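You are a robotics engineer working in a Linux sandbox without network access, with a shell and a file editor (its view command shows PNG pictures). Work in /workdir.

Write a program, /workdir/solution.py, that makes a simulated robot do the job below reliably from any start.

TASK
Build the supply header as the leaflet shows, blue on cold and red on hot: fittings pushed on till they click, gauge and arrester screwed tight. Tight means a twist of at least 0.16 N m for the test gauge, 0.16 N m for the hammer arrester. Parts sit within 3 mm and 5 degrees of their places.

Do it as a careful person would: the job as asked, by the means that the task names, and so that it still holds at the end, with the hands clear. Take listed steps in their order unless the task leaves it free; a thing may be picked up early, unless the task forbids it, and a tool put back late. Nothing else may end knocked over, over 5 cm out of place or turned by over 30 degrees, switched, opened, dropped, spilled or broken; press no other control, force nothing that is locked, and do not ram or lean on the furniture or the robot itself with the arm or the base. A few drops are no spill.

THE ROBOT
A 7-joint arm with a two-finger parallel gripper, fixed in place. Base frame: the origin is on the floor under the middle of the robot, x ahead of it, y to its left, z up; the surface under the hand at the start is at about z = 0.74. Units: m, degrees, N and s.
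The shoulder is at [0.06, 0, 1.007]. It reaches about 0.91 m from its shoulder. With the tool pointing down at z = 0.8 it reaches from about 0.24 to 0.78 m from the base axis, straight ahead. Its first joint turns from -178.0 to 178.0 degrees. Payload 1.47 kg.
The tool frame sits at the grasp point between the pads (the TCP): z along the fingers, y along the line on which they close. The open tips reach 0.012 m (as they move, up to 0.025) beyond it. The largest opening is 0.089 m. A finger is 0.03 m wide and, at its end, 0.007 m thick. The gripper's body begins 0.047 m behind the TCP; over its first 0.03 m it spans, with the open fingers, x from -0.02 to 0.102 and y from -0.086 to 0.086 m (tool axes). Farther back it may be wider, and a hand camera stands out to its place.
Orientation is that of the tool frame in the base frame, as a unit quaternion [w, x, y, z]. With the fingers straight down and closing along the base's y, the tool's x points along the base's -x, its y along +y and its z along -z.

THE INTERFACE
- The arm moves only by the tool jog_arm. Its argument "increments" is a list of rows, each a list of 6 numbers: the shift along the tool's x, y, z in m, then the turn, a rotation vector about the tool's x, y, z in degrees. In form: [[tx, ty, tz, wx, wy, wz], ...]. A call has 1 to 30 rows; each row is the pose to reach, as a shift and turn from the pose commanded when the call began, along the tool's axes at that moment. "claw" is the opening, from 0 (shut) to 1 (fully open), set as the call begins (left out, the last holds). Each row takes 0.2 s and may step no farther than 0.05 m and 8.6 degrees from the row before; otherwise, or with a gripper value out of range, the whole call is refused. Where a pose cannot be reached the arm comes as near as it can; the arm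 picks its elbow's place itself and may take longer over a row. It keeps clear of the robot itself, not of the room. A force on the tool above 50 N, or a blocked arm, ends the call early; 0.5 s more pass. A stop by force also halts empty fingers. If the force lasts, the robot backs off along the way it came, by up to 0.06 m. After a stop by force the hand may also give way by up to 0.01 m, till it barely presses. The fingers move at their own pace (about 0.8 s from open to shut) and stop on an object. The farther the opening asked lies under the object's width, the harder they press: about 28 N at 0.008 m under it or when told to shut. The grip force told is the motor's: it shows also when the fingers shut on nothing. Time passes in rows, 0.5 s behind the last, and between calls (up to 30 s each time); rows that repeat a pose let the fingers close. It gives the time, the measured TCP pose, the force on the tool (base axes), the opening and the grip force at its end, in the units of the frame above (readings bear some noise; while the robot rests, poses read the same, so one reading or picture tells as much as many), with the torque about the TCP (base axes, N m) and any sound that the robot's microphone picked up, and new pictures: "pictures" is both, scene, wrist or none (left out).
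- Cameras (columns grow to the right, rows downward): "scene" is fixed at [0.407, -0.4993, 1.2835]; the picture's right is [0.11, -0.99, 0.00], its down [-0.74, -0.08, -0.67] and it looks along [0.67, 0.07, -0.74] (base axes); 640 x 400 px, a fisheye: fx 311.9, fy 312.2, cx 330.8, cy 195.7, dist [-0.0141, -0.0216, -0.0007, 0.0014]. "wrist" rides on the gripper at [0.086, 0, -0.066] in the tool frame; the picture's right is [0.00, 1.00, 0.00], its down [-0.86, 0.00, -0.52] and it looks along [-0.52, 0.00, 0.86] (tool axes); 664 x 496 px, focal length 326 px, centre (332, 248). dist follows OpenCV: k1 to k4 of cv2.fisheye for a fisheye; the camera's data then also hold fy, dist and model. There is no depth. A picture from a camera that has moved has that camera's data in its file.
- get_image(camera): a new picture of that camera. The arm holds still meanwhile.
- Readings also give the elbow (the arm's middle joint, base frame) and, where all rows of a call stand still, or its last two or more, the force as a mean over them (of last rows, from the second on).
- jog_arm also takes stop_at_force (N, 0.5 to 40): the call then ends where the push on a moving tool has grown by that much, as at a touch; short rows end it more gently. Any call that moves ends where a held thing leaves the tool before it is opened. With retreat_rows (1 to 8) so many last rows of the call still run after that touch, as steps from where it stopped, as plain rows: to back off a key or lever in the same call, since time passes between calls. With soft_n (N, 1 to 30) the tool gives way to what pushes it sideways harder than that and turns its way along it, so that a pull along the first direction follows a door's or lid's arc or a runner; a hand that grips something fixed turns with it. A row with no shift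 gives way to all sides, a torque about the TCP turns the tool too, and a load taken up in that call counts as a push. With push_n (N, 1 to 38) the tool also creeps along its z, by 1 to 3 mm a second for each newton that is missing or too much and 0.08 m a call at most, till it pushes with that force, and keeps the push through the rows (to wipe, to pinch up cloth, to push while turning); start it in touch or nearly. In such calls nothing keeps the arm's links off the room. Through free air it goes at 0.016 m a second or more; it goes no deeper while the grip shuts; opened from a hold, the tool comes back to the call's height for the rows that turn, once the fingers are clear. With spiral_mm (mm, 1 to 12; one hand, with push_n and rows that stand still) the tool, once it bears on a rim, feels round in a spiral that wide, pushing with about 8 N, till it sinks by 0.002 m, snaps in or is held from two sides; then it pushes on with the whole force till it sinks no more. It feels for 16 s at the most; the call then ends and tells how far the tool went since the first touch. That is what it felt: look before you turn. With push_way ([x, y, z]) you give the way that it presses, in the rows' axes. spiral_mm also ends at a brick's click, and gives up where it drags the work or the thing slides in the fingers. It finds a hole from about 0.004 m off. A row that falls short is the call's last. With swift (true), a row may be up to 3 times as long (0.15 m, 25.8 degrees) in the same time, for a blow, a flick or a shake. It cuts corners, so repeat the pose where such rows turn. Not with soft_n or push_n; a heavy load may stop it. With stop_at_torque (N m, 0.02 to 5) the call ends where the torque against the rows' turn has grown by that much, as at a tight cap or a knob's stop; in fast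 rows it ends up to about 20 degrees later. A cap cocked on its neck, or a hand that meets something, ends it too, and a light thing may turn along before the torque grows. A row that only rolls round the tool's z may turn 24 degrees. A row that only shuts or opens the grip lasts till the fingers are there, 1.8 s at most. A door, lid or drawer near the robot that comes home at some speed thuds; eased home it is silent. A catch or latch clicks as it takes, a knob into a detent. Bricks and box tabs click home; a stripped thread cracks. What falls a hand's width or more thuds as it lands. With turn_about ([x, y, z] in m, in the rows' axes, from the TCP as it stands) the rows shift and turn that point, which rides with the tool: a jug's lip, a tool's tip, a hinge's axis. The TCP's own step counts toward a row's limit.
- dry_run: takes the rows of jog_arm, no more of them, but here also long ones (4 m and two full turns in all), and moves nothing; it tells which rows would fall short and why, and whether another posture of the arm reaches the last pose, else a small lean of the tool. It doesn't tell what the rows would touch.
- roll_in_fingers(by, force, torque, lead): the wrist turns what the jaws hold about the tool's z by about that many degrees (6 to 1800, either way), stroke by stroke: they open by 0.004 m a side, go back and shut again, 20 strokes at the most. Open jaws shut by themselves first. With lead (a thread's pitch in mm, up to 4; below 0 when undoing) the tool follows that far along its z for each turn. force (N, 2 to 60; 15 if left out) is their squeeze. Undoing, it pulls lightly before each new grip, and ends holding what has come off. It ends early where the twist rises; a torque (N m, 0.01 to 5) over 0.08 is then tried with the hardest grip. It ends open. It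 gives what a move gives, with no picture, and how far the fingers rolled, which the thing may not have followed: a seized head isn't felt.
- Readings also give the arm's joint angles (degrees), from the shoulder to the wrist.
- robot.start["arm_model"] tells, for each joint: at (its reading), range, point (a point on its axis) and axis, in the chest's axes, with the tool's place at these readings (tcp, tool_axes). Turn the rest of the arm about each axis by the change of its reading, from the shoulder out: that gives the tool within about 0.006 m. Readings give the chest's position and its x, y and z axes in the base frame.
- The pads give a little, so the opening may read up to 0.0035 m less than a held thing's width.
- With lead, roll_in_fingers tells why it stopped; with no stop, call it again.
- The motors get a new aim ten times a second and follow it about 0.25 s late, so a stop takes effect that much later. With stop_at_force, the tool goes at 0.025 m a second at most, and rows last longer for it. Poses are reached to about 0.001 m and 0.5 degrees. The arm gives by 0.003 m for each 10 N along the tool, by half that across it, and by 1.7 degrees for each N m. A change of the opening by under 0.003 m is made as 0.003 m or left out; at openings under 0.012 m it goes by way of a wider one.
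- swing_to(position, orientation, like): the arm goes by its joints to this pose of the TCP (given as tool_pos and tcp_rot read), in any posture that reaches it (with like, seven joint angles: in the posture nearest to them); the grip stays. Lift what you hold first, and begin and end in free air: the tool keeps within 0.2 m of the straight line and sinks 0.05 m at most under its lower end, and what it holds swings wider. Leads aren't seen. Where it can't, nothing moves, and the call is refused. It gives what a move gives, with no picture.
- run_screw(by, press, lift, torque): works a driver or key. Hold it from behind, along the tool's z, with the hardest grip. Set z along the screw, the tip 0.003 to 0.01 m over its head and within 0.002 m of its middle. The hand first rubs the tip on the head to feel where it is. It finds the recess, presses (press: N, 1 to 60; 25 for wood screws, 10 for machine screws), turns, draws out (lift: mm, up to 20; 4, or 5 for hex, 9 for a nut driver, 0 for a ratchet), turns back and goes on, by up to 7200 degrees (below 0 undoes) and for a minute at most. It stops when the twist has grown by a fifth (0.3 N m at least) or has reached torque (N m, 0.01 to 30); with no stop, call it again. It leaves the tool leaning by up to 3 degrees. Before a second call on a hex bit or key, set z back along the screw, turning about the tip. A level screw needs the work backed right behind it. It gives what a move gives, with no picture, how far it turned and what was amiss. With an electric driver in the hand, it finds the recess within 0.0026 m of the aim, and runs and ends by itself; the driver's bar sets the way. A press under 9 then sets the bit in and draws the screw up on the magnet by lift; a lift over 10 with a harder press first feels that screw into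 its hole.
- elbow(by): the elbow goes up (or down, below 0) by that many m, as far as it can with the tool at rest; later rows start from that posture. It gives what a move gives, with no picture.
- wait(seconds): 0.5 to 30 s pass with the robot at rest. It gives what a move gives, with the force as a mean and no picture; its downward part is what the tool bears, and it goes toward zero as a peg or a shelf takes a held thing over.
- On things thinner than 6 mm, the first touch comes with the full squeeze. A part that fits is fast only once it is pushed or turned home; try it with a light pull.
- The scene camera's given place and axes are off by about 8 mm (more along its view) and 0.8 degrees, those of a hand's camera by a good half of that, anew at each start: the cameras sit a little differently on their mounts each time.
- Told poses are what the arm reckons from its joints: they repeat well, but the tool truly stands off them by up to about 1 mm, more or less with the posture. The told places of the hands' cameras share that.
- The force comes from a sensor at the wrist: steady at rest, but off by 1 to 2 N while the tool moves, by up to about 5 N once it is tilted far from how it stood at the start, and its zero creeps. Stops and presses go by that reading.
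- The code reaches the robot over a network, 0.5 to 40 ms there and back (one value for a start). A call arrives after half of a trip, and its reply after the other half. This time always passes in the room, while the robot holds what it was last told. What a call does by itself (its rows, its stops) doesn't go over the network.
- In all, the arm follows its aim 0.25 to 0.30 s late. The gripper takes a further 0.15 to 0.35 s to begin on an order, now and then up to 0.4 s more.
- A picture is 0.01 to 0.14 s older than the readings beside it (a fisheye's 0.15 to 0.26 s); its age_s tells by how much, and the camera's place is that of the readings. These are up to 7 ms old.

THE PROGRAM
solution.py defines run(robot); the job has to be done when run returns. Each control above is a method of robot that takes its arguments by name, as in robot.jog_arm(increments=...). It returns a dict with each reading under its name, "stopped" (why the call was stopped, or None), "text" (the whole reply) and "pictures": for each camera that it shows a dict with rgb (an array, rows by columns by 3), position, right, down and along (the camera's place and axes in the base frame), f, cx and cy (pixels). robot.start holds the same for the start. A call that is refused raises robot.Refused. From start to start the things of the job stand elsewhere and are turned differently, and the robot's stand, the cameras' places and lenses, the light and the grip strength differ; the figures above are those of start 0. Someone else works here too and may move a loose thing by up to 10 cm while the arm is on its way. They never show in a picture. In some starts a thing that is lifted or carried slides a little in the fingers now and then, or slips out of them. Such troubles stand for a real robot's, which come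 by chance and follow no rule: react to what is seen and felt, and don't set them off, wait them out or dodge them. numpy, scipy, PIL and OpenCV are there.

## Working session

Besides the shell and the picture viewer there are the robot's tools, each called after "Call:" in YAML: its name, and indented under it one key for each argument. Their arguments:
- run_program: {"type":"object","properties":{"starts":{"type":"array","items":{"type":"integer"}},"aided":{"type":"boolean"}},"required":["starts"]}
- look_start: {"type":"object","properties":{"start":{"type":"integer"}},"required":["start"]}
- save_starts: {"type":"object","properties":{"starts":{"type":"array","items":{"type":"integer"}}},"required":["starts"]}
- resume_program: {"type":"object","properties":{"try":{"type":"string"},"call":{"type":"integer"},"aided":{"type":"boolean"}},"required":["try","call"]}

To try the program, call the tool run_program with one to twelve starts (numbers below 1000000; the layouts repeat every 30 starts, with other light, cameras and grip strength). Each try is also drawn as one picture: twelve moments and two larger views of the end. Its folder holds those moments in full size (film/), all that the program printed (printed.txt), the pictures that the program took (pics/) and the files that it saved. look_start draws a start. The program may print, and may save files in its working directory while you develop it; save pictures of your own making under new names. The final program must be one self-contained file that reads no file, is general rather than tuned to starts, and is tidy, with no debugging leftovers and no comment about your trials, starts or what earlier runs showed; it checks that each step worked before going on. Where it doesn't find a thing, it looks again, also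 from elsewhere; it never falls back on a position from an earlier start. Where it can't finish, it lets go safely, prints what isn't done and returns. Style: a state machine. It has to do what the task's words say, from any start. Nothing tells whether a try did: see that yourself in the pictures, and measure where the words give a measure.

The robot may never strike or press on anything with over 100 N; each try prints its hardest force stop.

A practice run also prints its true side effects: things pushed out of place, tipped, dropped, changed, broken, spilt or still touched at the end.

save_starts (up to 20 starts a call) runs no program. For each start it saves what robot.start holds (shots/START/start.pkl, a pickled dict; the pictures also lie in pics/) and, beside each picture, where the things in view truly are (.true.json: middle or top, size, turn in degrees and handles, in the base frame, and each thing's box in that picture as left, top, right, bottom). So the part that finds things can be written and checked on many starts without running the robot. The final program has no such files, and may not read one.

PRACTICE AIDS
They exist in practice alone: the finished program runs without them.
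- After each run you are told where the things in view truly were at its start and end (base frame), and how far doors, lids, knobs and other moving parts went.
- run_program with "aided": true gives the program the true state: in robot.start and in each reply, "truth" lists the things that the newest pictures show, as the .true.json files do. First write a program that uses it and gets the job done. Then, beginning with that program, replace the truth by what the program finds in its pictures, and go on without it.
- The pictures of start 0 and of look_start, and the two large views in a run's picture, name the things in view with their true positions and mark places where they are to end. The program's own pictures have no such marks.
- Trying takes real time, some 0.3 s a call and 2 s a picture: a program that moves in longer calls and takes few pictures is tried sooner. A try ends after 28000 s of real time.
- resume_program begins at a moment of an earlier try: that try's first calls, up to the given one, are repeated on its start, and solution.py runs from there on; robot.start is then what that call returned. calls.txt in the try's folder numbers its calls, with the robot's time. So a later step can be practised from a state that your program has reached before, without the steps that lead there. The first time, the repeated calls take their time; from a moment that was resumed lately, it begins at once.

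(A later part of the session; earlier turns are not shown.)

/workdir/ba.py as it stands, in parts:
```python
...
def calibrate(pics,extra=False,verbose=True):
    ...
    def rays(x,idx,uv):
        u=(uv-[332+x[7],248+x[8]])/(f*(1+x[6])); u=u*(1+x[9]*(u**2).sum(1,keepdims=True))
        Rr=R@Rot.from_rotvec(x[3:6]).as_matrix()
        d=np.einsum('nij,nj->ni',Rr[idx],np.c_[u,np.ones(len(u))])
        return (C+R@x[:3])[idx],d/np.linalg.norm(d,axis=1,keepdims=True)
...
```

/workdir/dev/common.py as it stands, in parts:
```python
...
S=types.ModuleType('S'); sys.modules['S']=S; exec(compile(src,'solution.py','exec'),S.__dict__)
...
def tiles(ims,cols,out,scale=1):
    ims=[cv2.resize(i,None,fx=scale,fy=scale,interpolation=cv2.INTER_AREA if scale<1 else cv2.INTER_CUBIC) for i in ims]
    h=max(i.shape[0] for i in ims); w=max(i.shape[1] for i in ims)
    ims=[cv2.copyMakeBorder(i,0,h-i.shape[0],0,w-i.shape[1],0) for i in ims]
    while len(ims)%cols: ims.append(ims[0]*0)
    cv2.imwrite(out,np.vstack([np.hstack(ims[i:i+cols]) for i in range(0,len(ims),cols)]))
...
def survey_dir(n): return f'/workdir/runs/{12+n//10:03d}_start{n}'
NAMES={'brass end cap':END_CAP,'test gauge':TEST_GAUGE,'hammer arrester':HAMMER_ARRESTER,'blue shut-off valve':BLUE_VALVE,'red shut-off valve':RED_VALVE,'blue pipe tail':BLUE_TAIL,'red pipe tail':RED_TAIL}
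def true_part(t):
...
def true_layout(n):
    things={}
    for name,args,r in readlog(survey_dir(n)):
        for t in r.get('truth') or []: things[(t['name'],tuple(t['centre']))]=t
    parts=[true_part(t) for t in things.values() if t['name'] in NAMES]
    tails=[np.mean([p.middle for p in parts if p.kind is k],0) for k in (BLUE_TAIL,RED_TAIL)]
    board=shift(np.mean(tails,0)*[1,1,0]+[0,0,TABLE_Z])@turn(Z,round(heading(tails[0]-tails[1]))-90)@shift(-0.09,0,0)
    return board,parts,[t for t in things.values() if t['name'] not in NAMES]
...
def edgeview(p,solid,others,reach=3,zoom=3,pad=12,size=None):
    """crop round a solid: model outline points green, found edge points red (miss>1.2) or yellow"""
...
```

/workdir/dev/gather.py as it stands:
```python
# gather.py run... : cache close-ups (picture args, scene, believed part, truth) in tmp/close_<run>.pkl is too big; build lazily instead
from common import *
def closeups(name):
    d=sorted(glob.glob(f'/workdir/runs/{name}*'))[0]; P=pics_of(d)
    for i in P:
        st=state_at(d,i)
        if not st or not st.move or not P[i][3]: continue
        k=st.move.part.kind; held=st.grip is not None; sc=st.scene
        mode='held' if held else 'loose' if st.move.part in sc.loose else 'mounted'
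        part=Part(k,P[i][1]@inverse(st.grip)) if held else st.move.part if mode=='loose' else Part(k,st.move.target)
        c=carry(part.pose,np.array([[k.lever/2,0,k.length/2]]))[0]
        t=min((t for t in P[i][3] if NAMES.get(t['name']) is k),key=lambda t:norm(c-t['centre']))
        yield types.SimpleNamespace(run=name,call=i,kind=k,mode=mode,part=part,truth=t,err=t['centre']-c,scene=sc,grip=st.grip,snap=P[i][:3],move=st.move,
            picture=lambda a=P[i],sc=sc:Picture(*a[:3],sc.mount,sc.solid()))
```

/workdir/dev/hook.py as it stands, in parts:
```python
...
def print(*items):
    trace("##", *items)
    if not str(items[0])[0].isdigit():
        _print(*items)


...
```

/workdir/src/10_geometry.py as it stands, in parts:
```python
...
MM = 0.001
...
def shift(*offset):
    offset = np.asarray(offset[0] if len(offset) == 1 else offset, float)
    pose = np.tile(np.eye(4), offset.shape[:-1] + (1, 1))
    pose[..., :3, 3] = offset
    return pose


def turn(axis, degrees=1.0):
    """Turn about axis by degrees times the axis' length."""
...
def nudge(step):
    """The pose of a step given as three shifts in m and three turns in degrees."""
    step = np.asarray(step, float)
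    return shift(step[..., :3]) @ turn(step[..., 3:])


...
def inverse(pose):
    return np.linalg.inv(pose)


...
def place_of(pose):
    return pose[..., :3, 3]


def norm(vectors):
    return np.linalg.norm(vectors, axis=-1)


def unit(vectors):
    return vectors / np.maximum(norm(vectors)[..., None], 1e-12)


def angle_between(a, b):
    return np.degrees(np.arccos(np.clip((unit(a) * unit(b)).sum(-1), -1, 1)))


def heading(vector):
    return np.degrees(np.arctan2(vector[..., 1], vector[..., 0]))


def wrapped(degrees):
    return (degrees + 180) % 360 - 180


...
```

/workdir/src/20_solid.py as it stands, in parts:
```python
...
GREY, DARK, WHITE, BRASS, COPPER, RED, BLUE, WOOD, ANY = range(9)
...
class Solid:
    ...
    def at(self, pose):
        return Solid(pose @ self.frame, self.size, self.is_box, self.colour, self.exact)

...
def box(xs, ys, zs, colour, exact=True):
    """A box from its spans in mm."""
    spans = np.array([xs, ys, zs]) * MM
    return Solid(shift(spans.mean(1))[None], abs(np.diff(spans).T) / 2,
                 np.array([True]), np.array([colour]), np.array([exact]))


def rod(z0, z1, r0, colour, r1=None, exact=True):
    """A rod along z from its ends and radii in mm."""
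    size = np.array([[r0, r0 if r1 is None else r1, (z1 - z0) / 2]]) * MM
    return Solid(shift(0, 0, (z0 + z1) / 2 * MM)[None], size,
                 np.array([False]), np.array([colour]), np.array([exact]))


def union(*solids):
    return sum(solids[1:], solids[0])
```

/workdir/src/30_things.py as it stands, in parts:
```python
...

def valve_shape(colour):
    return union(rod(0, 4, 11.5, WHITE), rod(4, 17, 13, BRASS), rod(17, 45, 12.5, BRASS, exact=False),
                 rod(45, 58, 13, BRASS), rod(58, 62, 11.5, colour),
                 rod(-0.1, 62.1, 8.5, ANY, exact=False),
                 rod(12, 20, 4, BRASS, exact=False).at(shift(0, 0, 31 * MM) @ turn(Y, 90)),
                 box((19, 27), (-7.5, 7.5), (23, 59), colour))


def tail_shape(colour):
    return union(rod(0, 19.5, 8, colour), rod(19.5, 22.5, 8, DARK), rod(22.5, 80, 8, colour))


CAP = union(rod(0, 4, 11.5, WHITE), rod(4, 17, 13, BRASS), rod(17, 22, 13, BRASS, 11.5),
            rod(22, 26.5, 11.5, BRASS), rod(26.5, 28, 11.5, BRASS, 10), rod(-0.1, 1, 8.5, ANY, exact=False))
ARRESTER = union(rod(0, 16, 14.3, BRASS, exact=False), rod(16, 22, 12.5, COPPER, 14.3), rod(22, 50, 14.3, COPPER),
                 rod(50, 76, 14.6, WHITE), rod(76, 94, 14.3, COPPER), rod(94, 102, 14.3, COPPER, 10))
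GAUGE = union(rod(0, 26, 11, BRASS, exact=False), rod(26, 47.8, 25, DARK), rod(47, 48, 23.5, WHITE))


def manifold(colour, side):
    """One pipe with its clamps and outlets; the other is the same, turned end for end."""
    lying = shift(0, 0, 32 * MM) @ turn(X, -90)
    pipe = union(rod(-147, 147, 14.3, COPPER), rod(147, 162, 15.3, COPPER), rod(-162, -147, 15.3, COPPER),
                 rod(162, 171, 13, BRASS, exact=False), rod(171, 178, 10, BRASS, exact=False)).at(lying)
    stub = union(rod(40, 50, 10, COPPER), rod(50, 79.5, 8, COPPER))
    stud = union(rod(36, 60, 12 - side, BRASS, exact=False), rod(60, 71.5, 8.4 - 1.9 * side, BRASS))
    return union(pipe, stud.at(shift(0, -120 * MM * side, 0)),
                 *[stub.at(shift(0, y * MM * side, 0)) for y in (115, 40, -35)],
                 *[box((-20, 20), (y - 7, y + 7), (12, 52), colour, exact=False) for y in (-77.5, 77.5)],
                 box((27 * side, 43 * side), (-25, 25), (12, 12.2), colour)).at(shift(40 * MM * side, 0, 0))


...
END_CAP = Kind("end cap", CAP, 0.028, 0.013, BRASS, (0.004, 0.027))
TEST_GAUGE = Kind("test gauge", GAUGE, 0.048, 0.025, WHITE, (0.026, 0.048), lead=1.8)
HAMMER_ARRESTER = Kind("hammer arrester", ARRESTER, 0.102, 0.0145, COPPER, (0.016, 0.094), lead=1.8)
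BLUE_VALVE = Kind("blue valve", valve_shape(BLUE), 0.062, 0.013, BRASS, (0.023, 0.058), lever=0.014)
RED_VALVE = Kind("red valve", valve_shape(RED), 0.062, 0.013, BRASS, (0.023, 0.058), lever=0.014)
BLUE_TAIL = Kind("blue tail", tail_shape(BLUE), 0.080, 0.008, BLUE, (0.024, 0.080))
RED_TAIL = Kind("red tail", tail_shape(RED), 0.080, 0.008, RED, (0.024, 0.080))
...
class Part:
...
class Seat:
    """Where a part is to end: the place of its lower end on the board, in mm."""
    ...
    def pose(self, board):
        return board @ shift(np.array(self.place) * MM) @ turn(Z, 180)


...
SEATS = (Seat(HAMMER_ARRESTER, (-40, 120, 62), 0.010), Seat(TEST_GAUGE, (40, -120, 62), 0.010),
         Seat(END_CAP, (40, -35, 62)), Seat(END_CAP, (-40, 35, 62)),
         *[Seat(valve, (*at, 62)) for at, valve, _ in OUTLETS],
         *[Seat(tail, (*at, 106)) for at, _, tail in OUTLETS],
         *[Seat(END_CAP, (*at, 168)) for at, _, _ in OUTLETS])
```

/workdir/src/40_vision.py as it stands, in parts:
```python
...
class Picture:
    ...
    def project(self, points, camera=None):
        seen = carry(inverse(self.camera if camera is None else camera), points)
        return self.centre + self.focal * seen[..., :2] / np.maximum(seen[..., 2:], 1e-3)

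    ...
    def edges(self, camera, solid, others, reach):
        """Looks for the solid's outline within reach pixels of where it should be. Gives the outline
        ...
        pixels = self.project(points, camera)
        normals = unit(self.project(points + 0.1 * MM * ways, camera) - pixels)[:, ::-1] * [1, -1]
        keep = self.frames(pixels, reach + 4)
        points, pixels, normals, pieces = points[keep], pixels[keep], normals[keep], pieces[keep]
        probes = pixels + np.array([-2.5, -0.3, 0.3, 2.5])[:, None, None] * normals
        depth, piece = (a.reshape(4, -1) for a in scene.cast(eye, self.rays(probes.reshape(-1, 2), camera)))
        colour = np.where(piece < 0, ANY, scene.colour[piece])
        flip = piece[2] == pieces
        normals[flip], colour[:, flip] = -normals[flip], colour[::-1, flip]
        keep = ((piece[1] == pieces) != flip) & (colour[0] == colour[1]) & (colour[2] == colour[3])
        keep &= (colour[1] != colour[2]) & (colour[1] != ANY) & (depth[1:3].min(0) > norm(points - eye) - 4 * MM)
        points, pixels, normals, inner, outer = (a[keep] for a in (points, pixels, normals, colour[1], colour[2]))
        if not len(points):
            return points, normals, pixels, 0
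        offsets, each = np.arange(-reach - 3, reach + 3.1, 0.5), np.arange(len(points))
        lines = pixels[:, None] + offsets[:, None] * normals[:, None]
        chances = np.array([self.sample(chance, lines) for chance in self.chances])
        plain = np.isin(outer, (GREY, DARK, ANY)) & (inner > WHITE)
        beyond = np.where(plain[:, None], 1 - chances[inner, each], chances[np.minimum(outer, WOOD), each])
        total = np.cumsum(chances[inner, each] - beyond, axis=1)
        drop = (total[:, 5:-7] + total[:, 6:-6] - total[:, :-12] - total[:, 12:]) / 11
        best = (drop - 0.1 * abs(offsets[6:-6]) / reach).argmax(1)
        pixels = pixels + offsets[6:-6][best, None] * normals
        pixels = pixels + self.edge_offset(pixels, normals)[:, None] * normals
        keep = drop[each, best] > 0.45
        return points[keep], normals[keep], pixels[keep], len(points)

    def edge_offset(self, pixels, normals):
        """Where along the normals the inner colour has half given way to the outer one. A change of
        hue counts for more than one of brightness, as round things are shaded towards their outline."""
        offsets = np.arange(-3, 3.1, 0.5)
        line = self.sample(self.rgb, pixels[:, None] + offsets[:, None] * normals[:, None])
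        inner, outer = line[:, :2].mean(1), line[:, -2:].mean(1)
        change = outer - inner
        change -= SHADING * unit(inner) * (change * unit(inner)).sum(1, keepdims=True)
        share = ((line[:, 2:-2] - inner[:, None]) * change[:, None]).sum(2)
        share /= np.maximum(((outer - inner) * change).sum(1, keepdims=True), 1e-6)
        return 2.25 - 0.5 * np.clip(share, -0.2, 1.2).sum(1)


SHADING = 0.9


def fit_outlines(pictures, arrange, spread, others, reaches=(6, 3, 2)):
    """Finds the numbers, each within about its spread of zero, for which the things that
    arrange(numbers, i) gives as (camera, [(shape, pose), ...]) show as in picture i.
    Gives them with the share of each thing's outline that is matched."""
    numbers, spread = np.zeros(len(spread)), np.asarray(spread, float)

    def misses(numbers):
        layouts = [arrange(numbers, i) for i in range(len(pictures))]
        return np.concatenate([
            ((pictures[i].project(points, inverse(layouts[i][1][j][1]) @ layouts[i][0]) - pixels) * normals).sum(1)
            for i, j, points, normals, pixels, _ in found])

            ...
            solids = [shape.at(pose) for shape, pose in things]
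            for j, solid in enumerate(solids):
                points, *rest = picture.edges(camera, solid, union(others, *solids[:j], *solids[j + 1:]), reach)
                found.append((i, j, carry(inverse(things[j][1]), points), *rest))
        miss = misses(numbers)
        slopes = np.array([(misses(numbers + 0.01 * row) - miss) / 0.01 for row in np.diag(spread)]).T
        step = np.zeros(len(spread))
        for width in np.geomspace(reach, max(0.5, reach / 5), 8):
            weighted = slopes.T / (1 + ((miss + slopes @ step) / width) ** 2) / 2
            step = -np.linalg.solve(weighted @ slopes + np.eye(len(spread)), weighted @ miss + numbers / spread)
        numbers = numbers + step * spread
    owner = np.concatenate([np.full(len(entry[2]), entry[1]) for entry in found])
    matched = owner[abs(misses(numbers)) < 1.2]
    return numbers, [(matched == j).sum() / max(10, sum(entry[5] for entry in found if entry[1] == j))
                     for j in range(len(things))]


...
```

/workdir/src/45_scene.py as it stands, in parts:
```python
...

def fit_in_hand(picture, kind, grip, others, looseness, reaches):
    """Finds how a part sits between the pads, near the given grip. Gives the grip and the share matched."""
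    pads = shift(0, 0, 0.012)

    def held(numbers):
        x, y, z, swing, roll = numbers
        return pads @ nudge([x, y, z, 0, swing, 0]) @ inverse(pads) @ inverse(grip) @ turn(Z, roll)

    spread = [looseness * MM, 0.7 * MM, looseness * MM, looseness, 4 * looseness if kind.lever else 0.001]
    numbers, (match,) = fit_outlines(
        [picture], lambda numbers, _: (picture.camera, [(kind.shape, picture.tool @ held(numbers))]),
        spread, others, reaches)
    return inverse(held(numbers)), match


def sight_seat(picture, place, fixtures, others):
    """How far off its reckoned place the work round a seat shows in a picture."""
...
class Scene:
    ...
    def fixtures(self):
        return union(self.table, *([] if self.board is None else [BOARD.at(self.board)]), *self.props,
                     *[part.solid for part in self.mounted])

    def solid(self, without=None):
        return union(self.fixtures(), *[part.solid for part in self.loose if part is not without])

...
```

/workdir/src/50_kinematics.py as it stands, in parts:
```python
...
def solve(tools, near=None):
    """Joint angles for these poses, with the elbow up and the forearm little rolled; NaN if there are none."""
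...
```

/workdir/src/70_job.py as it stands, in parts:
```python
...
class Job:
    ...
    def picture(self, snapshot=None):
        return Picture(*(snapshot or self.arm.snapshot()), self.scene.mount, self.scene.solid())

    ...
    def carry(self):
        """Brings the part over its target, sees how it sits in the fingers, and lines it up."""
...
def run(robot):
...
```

View /workdir/tmp/a.png

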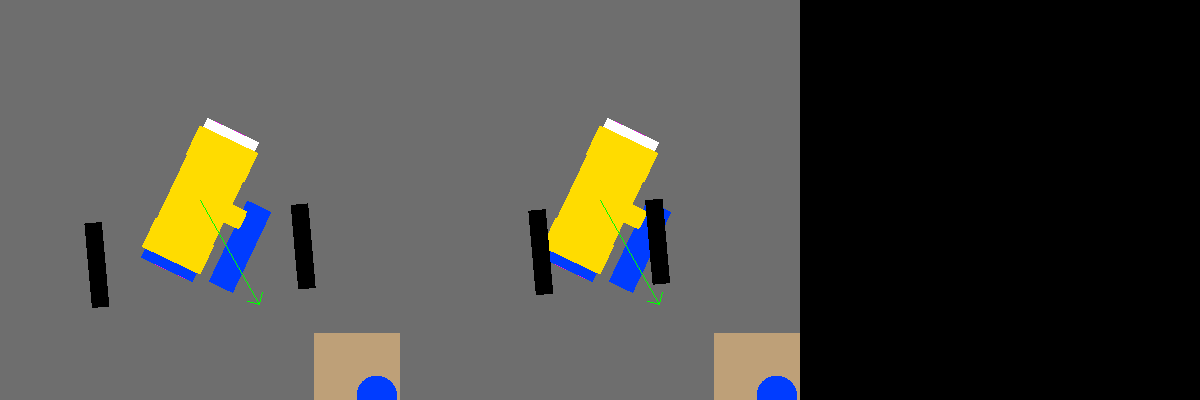

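```bash
cd /workdir; export OMP_NUM_THREADS=1 OPENBLAS_NUM_THREADS=1; python - <<'E'
s=open('src/40_vision.py').read()
s=s.replace("normals[flip], colour[:, flip] = -normals[flip], colour[::-1, flip]","normals[flip], colour[:, flip], depth[:, flip] = -normals[flip], colour[::-1, flip], depth[::-1, flip]")
s=s.replace("(depth[1:3].min(0) > norm(points - eye) - 4 * MM)","(depth[2] > norm(points - eye) - 4 * MM)")
open('src/40_vision.py','w').write(s)
E
cd dev; cat > shapefit.py <<'E'
from gather import *
from scipy.optimize import least_squares
def valve(c):
    return lambda p: union(rod(0,p['wz'],p['wr'],WHITE), rod(p['wz'],p['b1'],p['r'],BRASS), rod(p['b1'],62-p['b1'],12.3,BRASS,exact=False),
        rod(62-p['b1'],p['cz'],p['r'],BRASS), rod(p['cz'],p['top'],p['cr'],c), rod(-0.1,p['top']+.1,8.5,ANY,exact=False),
        rod(12,20,4,BRASS,exact=False).at(shift(0,0,.031)@turn(Y,90)),
        *[rod(p['l0'],p['l1'],p['lr'],c).at(shift(p['lx']*MM,s*p['ly']*MM,0)) for s in (-1,1)],
        box((p['lx']-p['lr']+.05,p['lx']+p['lr']-.05),(-p['ly'],p['ly']),(p['l0']+.05,p['l1']-.05),c,exact=False))
def tail(c):
    return lambda p: union(rod(0,p['r0'],p['r'],c),rod(p['r0'],p['r1'],p['r'],DARK),rod(p['r1'],p['top'],p['r'],c))
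F={'valve':({BLUE_VALVE:valve(BLUE),RED_VALVE:valve(RED)},dict(wz=4,wr=11.5,b1=15,r=12.8,cz=58,top=62,cr=11.4,l0=24,l1=58,lr=3.6,lx=23,ly=3.7)),
 'tail':({BLUE_TAIL:tail(BLUE),RED_TAIL:tail(RED)},dict(r0=19.5,r1=22.5,r=8,top=80)),
 'cap':({END_CAP:lambda p:union(rod(0,p['wz'],p['wr'],WHITE),rod(p['wz'],p['a'],p['r'],BRASS),rod(p['a'],p['b'],p['r'],BRASS,p['r2']),rod(p['b'],p['c'],p['r2'],BRASS),rod(p['c'],p['top'],p['r2'],BRASS,p['r3']),rod(-0.1,1,8.5,ANY,exact=False))},dict(wz=4,wr=11.5,a=17,r=13,b=22,r2=11.5,c=26.5,top=28,r3=10)),
 'arrester':({HAMMER_ARRESTER:lambda p:union(rod(0,p['h'],14.3,BRASS,exact=False),rod(p['h'],p['a'],p['r0'],COPPER,p['r']),rod(p['a'],p['l0'],p['r'],COPPER),rod(p['l0'],p['l1'],p['lr'],WHITE),rod(p['l1'],p['b'],p['r'],COPPER),rod(p['b'],p['c'],p['r'],COPPER,p['r2']),rod(p['c'],p['top'],p['r2'],COPPER,p['r3']))},dict(h=16,a=24,r0=12.5,r=14,l0=50,l1=76,lr=14.4,b=91,c=97,r2=12.5,top=101.5,r3=9.5)),
 'gauge':({TEST_GAUGE:lambda p:union(rod(0,p['a'],11,BRASS,exact=False),rod(p['a'],p['b'],p['r'],DARK),rod(p['b']-1,p['b']+.2,p['w'],WHITE))},dict(a=26,b=47.8,r=24.7,w=23))}
name=sys.argv[1]; fs,p0=F[name]; keys=list(p0); x=np.array([p0[k] for k in keys],float); x0=x.copy()
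C=[c for r in sys.argv[2:] for c in closeups(r) if c.kind in fs and c.mode!='mounted' and norm(c.err)<0.006]
for c in C:
    c.p=c.picture(); c.p.chances=c.p.chances.astype(np.float32); c.others=c.scene.solid(c.part); c.q=np.zeros(6)
    c.pose=shift(c.err*([1,1,1] if c.mode=='held' else [1,1,0]))@c.part.pose
    if c.kind.lever or c.part.lies:
        dy=wrapped(c.truth['yaw']-90-heading(c.pose[:3,2 if c.part.lies else 0])); m=shift(c.truth['centre']); c.pose=m@turn(Z,dy)@inverse(m)@c.pose
    c.sp=np.array([.7*MM,.7*MM,.6*MM if c.mode=='held' else .4*MM,.5,.5,.4] ) if c.mode=='held' else np.array([.8*MM,.8*MM,.4*MM,.1,.1,.4])
def P(c,q): m=shift(c.truth['centre']); return m@nudge(q*c.sp)@inverse(m)@c.pose
def local(shape,pts):
    best=None
    out=[]
    for i in np.flatnonzero(shape.exact):
        l=carry(inverse(shape.frame[i]),pts); a,b,h=shape.size[i]; t=l[:,2]/h; r=(a+b)/2+(b-a)/2*t
        out.append((abs(norm(l[:,:2])-r)+np.maximum(abs(t)-1,0)*h,np.full(len(t),i),t,*unit(l[:,:2]).T))
    out=np.array(out); return out[out[:,0].argmin(0),1:,np.arange(len(pts))]
def world(shape,u):
    i=u[:,0].astype(int); a,b,h=shape.size[i].T; r=(a+b)/2+(b-a)/2*u[:,1]
    return np.einsum('nij,nj->ni',shape.frame[i][:,:3],np.c_[r*u[:,2],r*u[:,3],h*u[:,1],np.ones(len(i))])
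for reach in (5,3,2,2):
    sh={k:f(dict(zip(keys,x))) for k,f in fs.items()}
    for c in C:
        T=P(c,c.q); pts,c.nor,c.pix,c.n=c.p.edges(c.p.camera,sh[c.kind].at(T),c.others,reach); c.u=local(sh[c.kind],carry(inverse(T),pts))
    def miss(c,shape,q): return ((c.p.project(carry(P(c,q),world(shape,c.u)))-c.pix)*c.nor).sum(1)
    for it in range(4):
        sh={k:f(dict(zip(keys,x))) for k,f in fs.items()}; dsh=[{k:f(dict(zip(keys,x+0.01*e))) for k,f in fs.items()} for e in np.eye(len(x))]
        n=len(x); H=np.diag(np.r_[np.full(n,1/1.0**2),np.ones(6*len(C))]); g=np.r_[(x-x0)/1.0**2,np.concatenate([c.q for c in C])]
        for j,c in enumerate(C):
            if not len(c.u): c.match=0; continue
            m=miss(c,sh[c.kind],c.q); J=np.array([(miss(c,d[c.kind],c.q)-m)/0.01 for d in dsh]+[(miss(c,sh[c.kind],c.q+0.01*e)-m)/0.01 for e in np.eye(6)]).T
            w=1/(1+(m/max(.7,reach/4))**2)/8; ix=np.r_[np.arange(n),n+6*j+np.arange(6)]; H[np.ix_(ix,ix)]+=(J.T*w)@J; g[ix]+=(J.T*w)@m; c.match=(abs(m)<1.2).sum()/max(c.n,10)
        st=-np.linalg.solve(H,g); x=x+st[:n]
        for j,c in enumerate(C): c.q=c.q+st[n+6*j:n+6*j+6]
print(name,len(C),dict(zip(keys,x.round(2).tolist())))
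for mode in ('loose','held'): print(mode,np.round([c.match for c in C if c.mode==mode],2),np.mean([c.q*c.sp for c in C if c.mode==mode],0)*[1000,1000,1000,1,1,1])
tiles([edgeview(c.p,sh[c.kind].at(P(c,c.q)),c.others,3,size=250) for c in C[:15]],5,f'../tmp/fit_{name}.png')
E
(for k in valve tail; do python shapefit.py $k 017 018_start1 018_start2; done > ../tmp/p0.txt 2>&1 &) ; for k in cap arrester gauge; do python shapefit.py $k 017 018_start1 018_start2; done; sleep 5; cat ../tmp/p0.txt
```

```text
cap 20 {'wz': 3.54, 'wr': 12.01, 'a': 16.85, 'r': 12.53, 'b': 22.04, 'r2': 11.46, 'c': 25.69, 'top': 27.66, 'r3': 9.78}
loose [0.91 0.95 0.85 0.93 1.   1.   0.92 0.98 0.66 0.7 ] [ 0.1668  0.1175 -0.047  -0.      0.001   0.    ]
held [0.93 0.79 0.71 0.81 0.89 0.87 0.88 0.89 0.88 0.77] [ 0.1442  0.1759  0.0214 -0.0039 -0.0083  0.    ]
arrester 16 {'h': 15.78, 'a': 23.94, 'r0': 12.11, 'r': 13.87, 'l0': 50.11, 'l1': 76.07, 'lr': 14.68, 'b': 90.46, 'c': 97.57, 'r2': 11.6, 'top': 99.47, 'r3': 10.6}
loose [0.79 0.78 0.73 0.79 0.8  0.75 0.71 0.76] [-0.0389  0.0278 -0.0514  0.0009  0.0023  0.0126]
held [0.56 0.28 0.56 0.75 0.28 0.55 0.32 0.56] [ 0.1295  0.0729 -0.1254 -0.104   0.0584  0.0113]
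gauge 8 {'a': 26.41, 'b': 47.52, 'r': 24.71, 'w': 22.81}
loose [0.24 0.56 0.68 0.39] [ 0.1838  0.0567 -0.0443  0.      0.001   0.    ]
held [0.3  0.7  0.41 0.24] [-0.0814 -0.1806  0.1092  0.1129 -0.0842 -0.    ]
valve 34 {'wz': 4.08, 'wr': 11.84, 'b1': 14.39, 'r': 12.64, 'cz': 57.74, 'top': 62.05, 'cr': 11.48, 'l0': 25.52, 'l1': 57.75, 'lr': 4.26, 'lx': 22.78, 'ly': 3.36}
loose [0.87 0.81 0.75 0.72 0.81 0.86 0.8  0.73 0.79 0.83 0.75 0.87 0.84 0.87 0.65 0.81 0.74 0.56] [-0.1932  0.1468 -0.1355 -0.0001 -0.0015 -0.0099]
held [0.7  0.62 0.46 0.64 0.66 0.54 0.36 0.63 0.65 0.6  0.65 0.62 0.64 0.6  0.62 0.55] [-0.133   0.145  -0.1497 -0.0182 -0.0997 -0.0062]
tail 8 {'r0': 20.85, 'r1': 24.82, 'r': 7.77, 'top': 78.8}
loose [0.97 1.   0.75 0.78] [-0.0654 -0.2491 -0.0032  0.0012  0.0002 -0.    ]
held [0.72 0.57 0.65 0.83] [-0.4161 -0.0808  0.1571  0.0256  0.0268 -0.    ]
```

```bash
cd /workdir/tmp; python - <<'E'
import cv2,numpy as np
ims=[cv2.imread(f'fit_{k}.png') for k in ('valve','gauge','tail','arrester')]
w=max(i.shape[1] for i in ims)
ims=[cv2.copyMakeBorder(i[:n],0,0,0,w-i.shape[1],0) for i,n in zip(ims,(500,500,250,250))]
cv2.imwrite('a.png',np.vstack(ims))
E
```

```text
(no output)
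```

View /workdir/tmp/a.png

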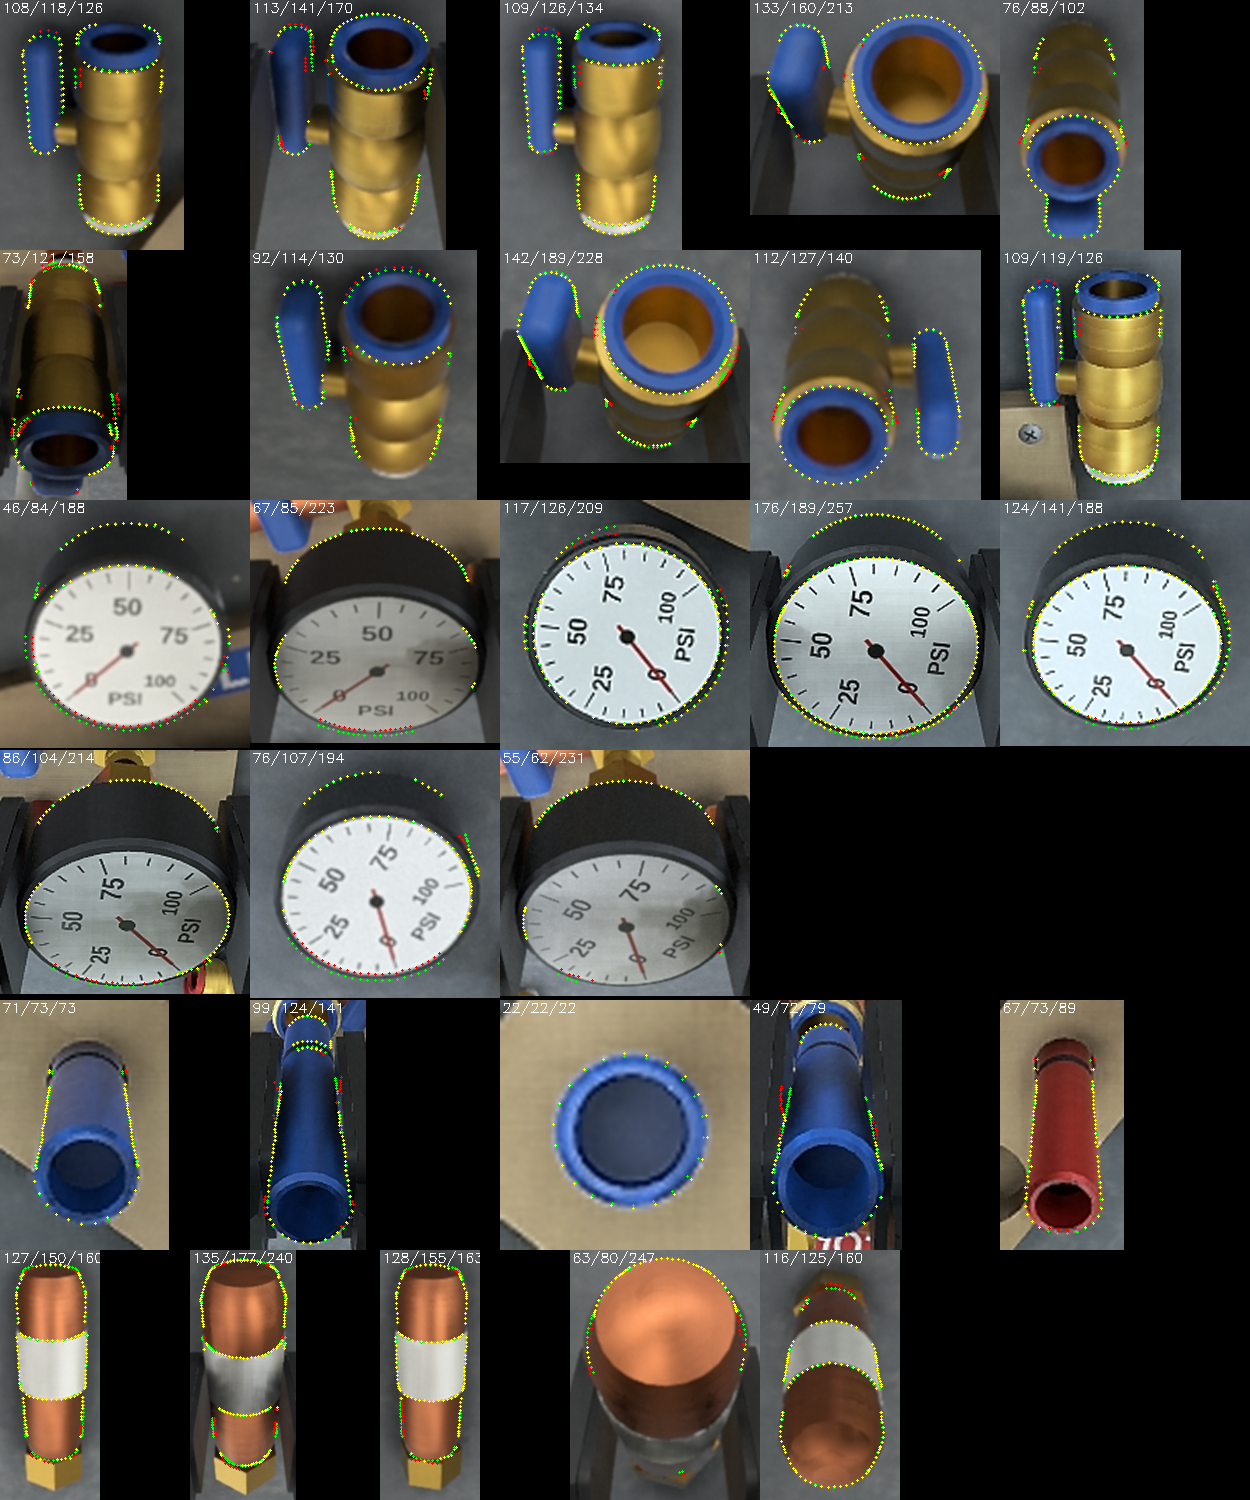

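```bash
cd /workdir; export OMP_NUM_THREADS=1 OPENBLAS_NUM_THREADS=1; python - <<'E'
s=open('src/30_things.py').read()
a=s.index("def valve_shape"); b=s.index("def manifold")
s=s[:a]+'''def valve_shape(colour):
    lever = union(*[rod(25.5, 57.8, 4.2, colour).at(shift(22.8 * MM, y * MM, 0)) for y in (-3.3, 3.3)],
                  box((18.7, 26.9), (-3.3, 3.3), (25.6, 57.7), colour, exact=False))
    return union(rod(0, 4, 11.8, WHITE), rod(4, 14.5, 12.65, BRASS), rod(14.5, 47.5, 12.3, BRASS, exact=False),
                 rod(47.5, 57.8, 12.65, BRASS), rod(57.8, 62, 11.5, colour), rod(-0.1, 62.1, 8.5, ANY, exact=False),
                 rod(12, 20, 4, BRASS, exact=False).at(shift(0, 0, 31 * MM) @ turn(Y, 90)), lever)


def tail_shape(colour):
    return union(rod(0, 21, 7.8, colour), rod(21, 23.5, 7.8, DARK, exact=False), rod(23.5, 79.2, 7.8, colour))


CAP = union(rod(0, 3.6, 11.9, WHITE), rod(3.6, 17, 12.55, BRASS), rod(17, 22, 12.55, BRASS, 11.5),
            rod(22, 25.7, 11.5, BRASS), rod(25.7, 27.7, 11.5, BRASS, 9.8), rod(-0.1, 1, 8.5, ANY, exact=False))
ARRESTER = union(rod(0, 16, 14.3, BRASS, exact=False), rod(16, 24, 12.1, COPPER, 13.9), rod(24, 50, 13.9, COPPER),
                 rod(50, 76, 14.6, WHITE), rod(76, 90.5, 13.9, COPPER), rod(90.5, 100, 13.9, COPPER, 10.7))
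GAUGE = union(rod(0, 26.4, 11, BRASS, exact=False), rod(26.4, 47.5, 24.7, DARK), rod(47, 47.7, 22.6, WHITE))


'''+s[b:]
s=s.replace("Seat(tail, (*at, 106))","Seat(tail, (*at, 104), 0.020)").replace("(*at, 168)","(*at, 164), 0.020")
open('src/30_things.py','w').write(s)
s=open('src/40_vision.py').read()
s=s.replace('''        plain = np.isin(outer, (GREY, DARK, ANY)) & (inner > WHITE)
        beyond = np.where(plain[:, None], 1 - chances[inner, each], chances[np.minimum(outer, WOOD), each])
        total = np.cumsum(chances[inner, each] - beyond, axis=1)
''','''        own, beyond = chances[inner, each], chances[np.minimum(outer, WOOD), each]
        plain_beyond = np.isin(outer, (GREY, DARK, WHITE, ANY)) & (inner > WHITE) | (outer == WHITE)
        plain_own = (inner == WHITE) & ~np.isin(outer, (GREY, ANY))
        own, beyond = np.where(plain_own[:, None], 1 - beyond, own), np.where(plain_beyond[:, None], 1 - own, beyond)
        total = np.cumsum(own - beyond, axis=1)
''')
s=s.replace("change -= SHADING * unit(inner)","change -= 0.9 * unit(inner)").replace("SHADING = 0.9\n\n\n","")
s=s.replace("def fit_outlines(pictures, arrange, spread, others, reaches=(6, 3, 2)):","def fit_outlines(pictures, arrange, spread, others, reaches, trust=np.inf):")
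s=s.replace('''    Gives them with the share''','''    As their errors go together, all outline points count as no more than trust of them.
    Gives the numbers with the share''')
s=s.replace("/ width) ** 2) / 2\n","/ width) ** 2) / 2 / max(1, len(miss) / trust)\n")
open('src/40_vision.py','w').write(s)
s=open('src/45_scene.py').read()
s=s.replace('''    spread = [looseness * MM, 0.7 * MM, looseness * MM, looseness, 4 * looseness if kind.lever else 0.001]
''','''    spread = looseness * np.array(SP[:4] + [SP[4] if kind.lever else 0.001])
''').replace("        spread, others, reaches)\n    return inverse(held","        spread, others, reaches, SP[5])\n    return inverse(held").replace("def fit_in_hand","SP = [MM, 0.7 * MM, 2 * MM, 1.5, 4, 10]\ndef fit_in_hand")
open('src/45_scene.py','w').write(s)
E
cd dev; cat > t10.py <<'E'
from gather import *
C=[c for r in sys.argv[1:] for c in closeups(r) if c.mode=='held']
for c in C:
    c.p=c.picture(); n=int(c.run.split('start')[1]) if 'start' in c.run else 0; c.board=true_layout(n)[0]; c.others=c.scene.solid()
    c.off=sight_seat(c.p,place_of(c.move.target),c.scene.fixtures(),c.part.solid) if c.move.mounts else np.zeros(3)
    c.seat_err=(place_of(SEATS[len(c.scene.mounted)].pose(c.board))-place_of(c.move.target)) if c.move.mounts else np.zeros(3)
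def ev(c,grip):
    part=Part(c.kind,c.p.tool@inverse(grip)); k=c.kind
    e=c.truth['centre']-carry(part.pose,np.array([[k.lever/2,0,k.length/2]]))[0]
    yaw=wrapped(c.truth['yaw']-90-heading(part.pose[:3,0])) if k.lever and not part.lies else 0
    return np.r_[e*1000,angle_between(part.pose[:3,2],c.part.pose[:3,2]),yaw]
rms=lambda a:np.sqrt(np.mean(np.square(a),0)).round(2)
M=[c for c in C if c.move.mounts]
print('prior',rms([ev(c,c.grip) for c in C]),'rel',rms([ev(c,c.grip)[:2]-c.seat_err[:2]*1000 for c in M]),'seat',rms([c.seat_err*1000 for c in M]),rms([(c.seat_err-c.off)*1000 for c in M]))
for trust in (3,10,40):
    S.SP[5]=trust; R=[]
    for c in C: g,c.m=fit_in_hand(c.p,c.kind,c.grip,c.others,1,(10,5,3,2)); c.e=ev(c,g)
    print(trust,rms([c.e for c in C]),'rel',rms([c.e[:2]-c.seat_err[:2]*1000 for c in M]),rms([c.e[:2]-(c.seat_err-c.off)[:2]*1000 for c in M]))
    if trust==10:
        for c in M: print('  ',c.run,c.call,c.kind.name,round(c.m,2),ev(c,c.grip).round(1),c.e.round(1),((c.seat_err-c.off)*1000).round(1)[:2])
    for name,D in (('z4',shift(0,0,.004)),('p4',shift(0,0,.012)@turn(Y,4)@shift(0,0,-.012))):
        print('   ',name,rms([ev(c,c.grip@D) for c in M]),rms([ev(c,fit_in_hand(c.p,c.kind,c.grip@D,c.others,1,(10,5,3,2))[0]) for c in M]))
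E
python t10.py 017 018_start1 018_start2
```

```text
prior [0.86 0.71 0.9  0.   1.37] rel [1.2  0.85] seat [0.58 0.65 1.75] [0.78 0.64 1.75]
3 [0.79 0.69 0.79 0.14 1.35] rel [1.17 0.77] [1.27 0.76]
    z4 [1.04 0.66 4.32 0.   1.73] [1.14 0.76 3.55 0.13 1.82]
    p4 [0.88 0.64 0.88 4.   1.73] [0.85 0.65 0.97 3.92 1.65]
10 [0.74 0.64 0.7  0.32 1.26] rel [1.11 0.69] [1.26 0.68]
   017 120 hammer arrester 0.61 [-0.2 -0.3 -3.6  0.   0. ] [-0.5 -0.5 -1.1  0.3  0. ] [ 1.  -0.5]
   017 152 test gauge 0.33 [ 0.6 -0.1  0.1  0.   0. ] [0.5 0.1 1.1 0.4 0. ] [ 0.7 -0.6]
   017 182 end cap 0.93 [-0.1 -0.7  0.   0.   0. ] [-0.2 -0.9 -0.2  0.1  0. ] [ 0.8 -0.6]
   017 221 end cap 0.88 [-0.5  0.6 -0.   0.   0. ] [-0.3  0.3 -0.1  0.1  0. ] [ 0.2 -0.9]
   017 305 blue valve 0.54 [-0.7 -0.1 -0.3  0.  -5.3] [-1.  -0.2 -0.3  0.4 -5.3] [ 2.3 -0.6]
   018_start1 112 hammer arrester 0.58 [-0.6  0.2 -0.7  0.   0. ] [-0.6  0.3 -0.1  0.4  0. ] [0.4 0.5]
   018_start1 167 test gauge 0.39 [-0.1  0.5 -1.   0.   0. ] [-0.1  0.8 -0.9  0.1  0. ] [0.6 0.5]
   018_start1 195 end cap 0.79 [-1.5 -0.7 -0.5  0.   0. ] [-1.3 -0.4 -1.1  0.1  0. ] [1.  0.6]
   018_start1 234 end cap 0.83 [-1.2 -1.1  0.3  0.   0. ] [-1.1 -0.7 -0.3  0.1  0. ] [0.2 0.2]
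   018_start1 303 blue valve 0.61 [-1.3  0.1  0.6  0.  -1.1] [-1.2  0.2 -0.3  0.1 -0.8] [1.4 0.3]
   018_start1 398 blue valve 0.62 [ 0.2  1.5  0.7  0.  -4.8] [ 0.2  1.3  0.2  0.1 -4.5] [0.5 0.5]
   018_start1 464 red valve 0.56 [ 0.8  0.9 -0.1  0.  -2.7] [ 0.9  0.8 -0.2  0.1 -2. ] [0.6 0.5]
   018_start1 528 red valve 0.55 [ 0.8 -1.3 -0.1  0.   4. ] [ 0.4 -1.2  0.1  0.3  3.4] [0.6 0.5]
   018_start1 566 blue tail 0.69 [-0.8 -0.6 -0.6  0.   0. ] [-0.6 -0.4 -0.6  0.5  0. ] [ 0.2 -0. ]
   018_start1 605 blue tail 0.66 [ 0.2 -0.1 -0.9  0.   0. ] [ 0.2  0.2 -0.9  0.3  0. ] [0.5 1.1]
   018_start1 643 red tail 0.47 [-0.   0.1 -0.   0.   0. ] [0.2 0.2 0.  0.3 0. ] [-0.3  0.1]
   018_start1 681 red tail 0.44 [-1.1 -0.2 -0.6  0.   0. ] [-0.8 -0.2 -0.8  0.5  0. ] [-0.5  0.3]
   018_start1 719 end cap 0.97 [-1.2 -0.7 -0.5  0.   0. ] [-1.1 -0.6 -1.   0.1  0. ] [0.2 0.5]
   018_start1 757 end cap 0.83 [ 1.1  0.2 -0.4  0.   0. ] [ 0.7  0.3 -0.1  0.2  0. ] [0.5 0.5]
   018_start1 794 end cap 0.85 [-2.2 -0.2 -1.   0.   0. ] [-1.6  0.  -1.3  0.3  0. ] [0.3 0.5]
   018_start1 835 end cap 0.92 [-0.1 -0.1 -0.3  0.   0. ] [-0.1  0.  -0.8  0.   0. ] [0.2 0.3]
   018_start2 99 hammer arrester 0.66 [-0.4 -0.4  0.5  0.   0. ] [-0.4 -0.6  0.8  0.2  0. ] [ 0.1 -1. ]
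   018_start2 129 test gauge 0.32 [-0.4 -0.8 -0.1  0.   0. ] [-0.8 -0.8 -0.1  0.1  0. ] [-0.3 -1.1]
   018_start2 162 end cap 0.84 [ 0.9 -0.4 -0.1  0.   0. ] [ 0.4 -0.7  1.1  0.2  0. ] [ 0.8 -1.1]
   018_start2 200 end cap 0.78 [-0.8  0.8  0.7  0.   0. ] [-0.8  0.1  0.1  0.3  0. ] [-0.2 -1. ]
   018_start2 291 blue valve 0.61 [-0.4 -0.8  0.9  0.  -1.1] [-0.7 -0.9  0.8  0.5 -1. ] [ 1.3 -0.8]
    z4 [1.04 0.66 4.32 0.   1.73] [1.09 0.79 1.87 0.34 1.5 ]
    p4 [0.88 0.64 0.88 4.   1.73] [0.83 0.65 1.02 3.7  1.51]
40 [0.68 0.58 0.56 0.55 0.55] rel [1.04 0.59] [1.27 0.58]
    z4 [1.04 0.66 4.32 0.   1.73] [0.88 0.66 1.31 0.64 0.71]
    p4 [0.88 0.64 0.88 4.   1.73] [0.85 0.63 0.9  2.65 0.66]
```

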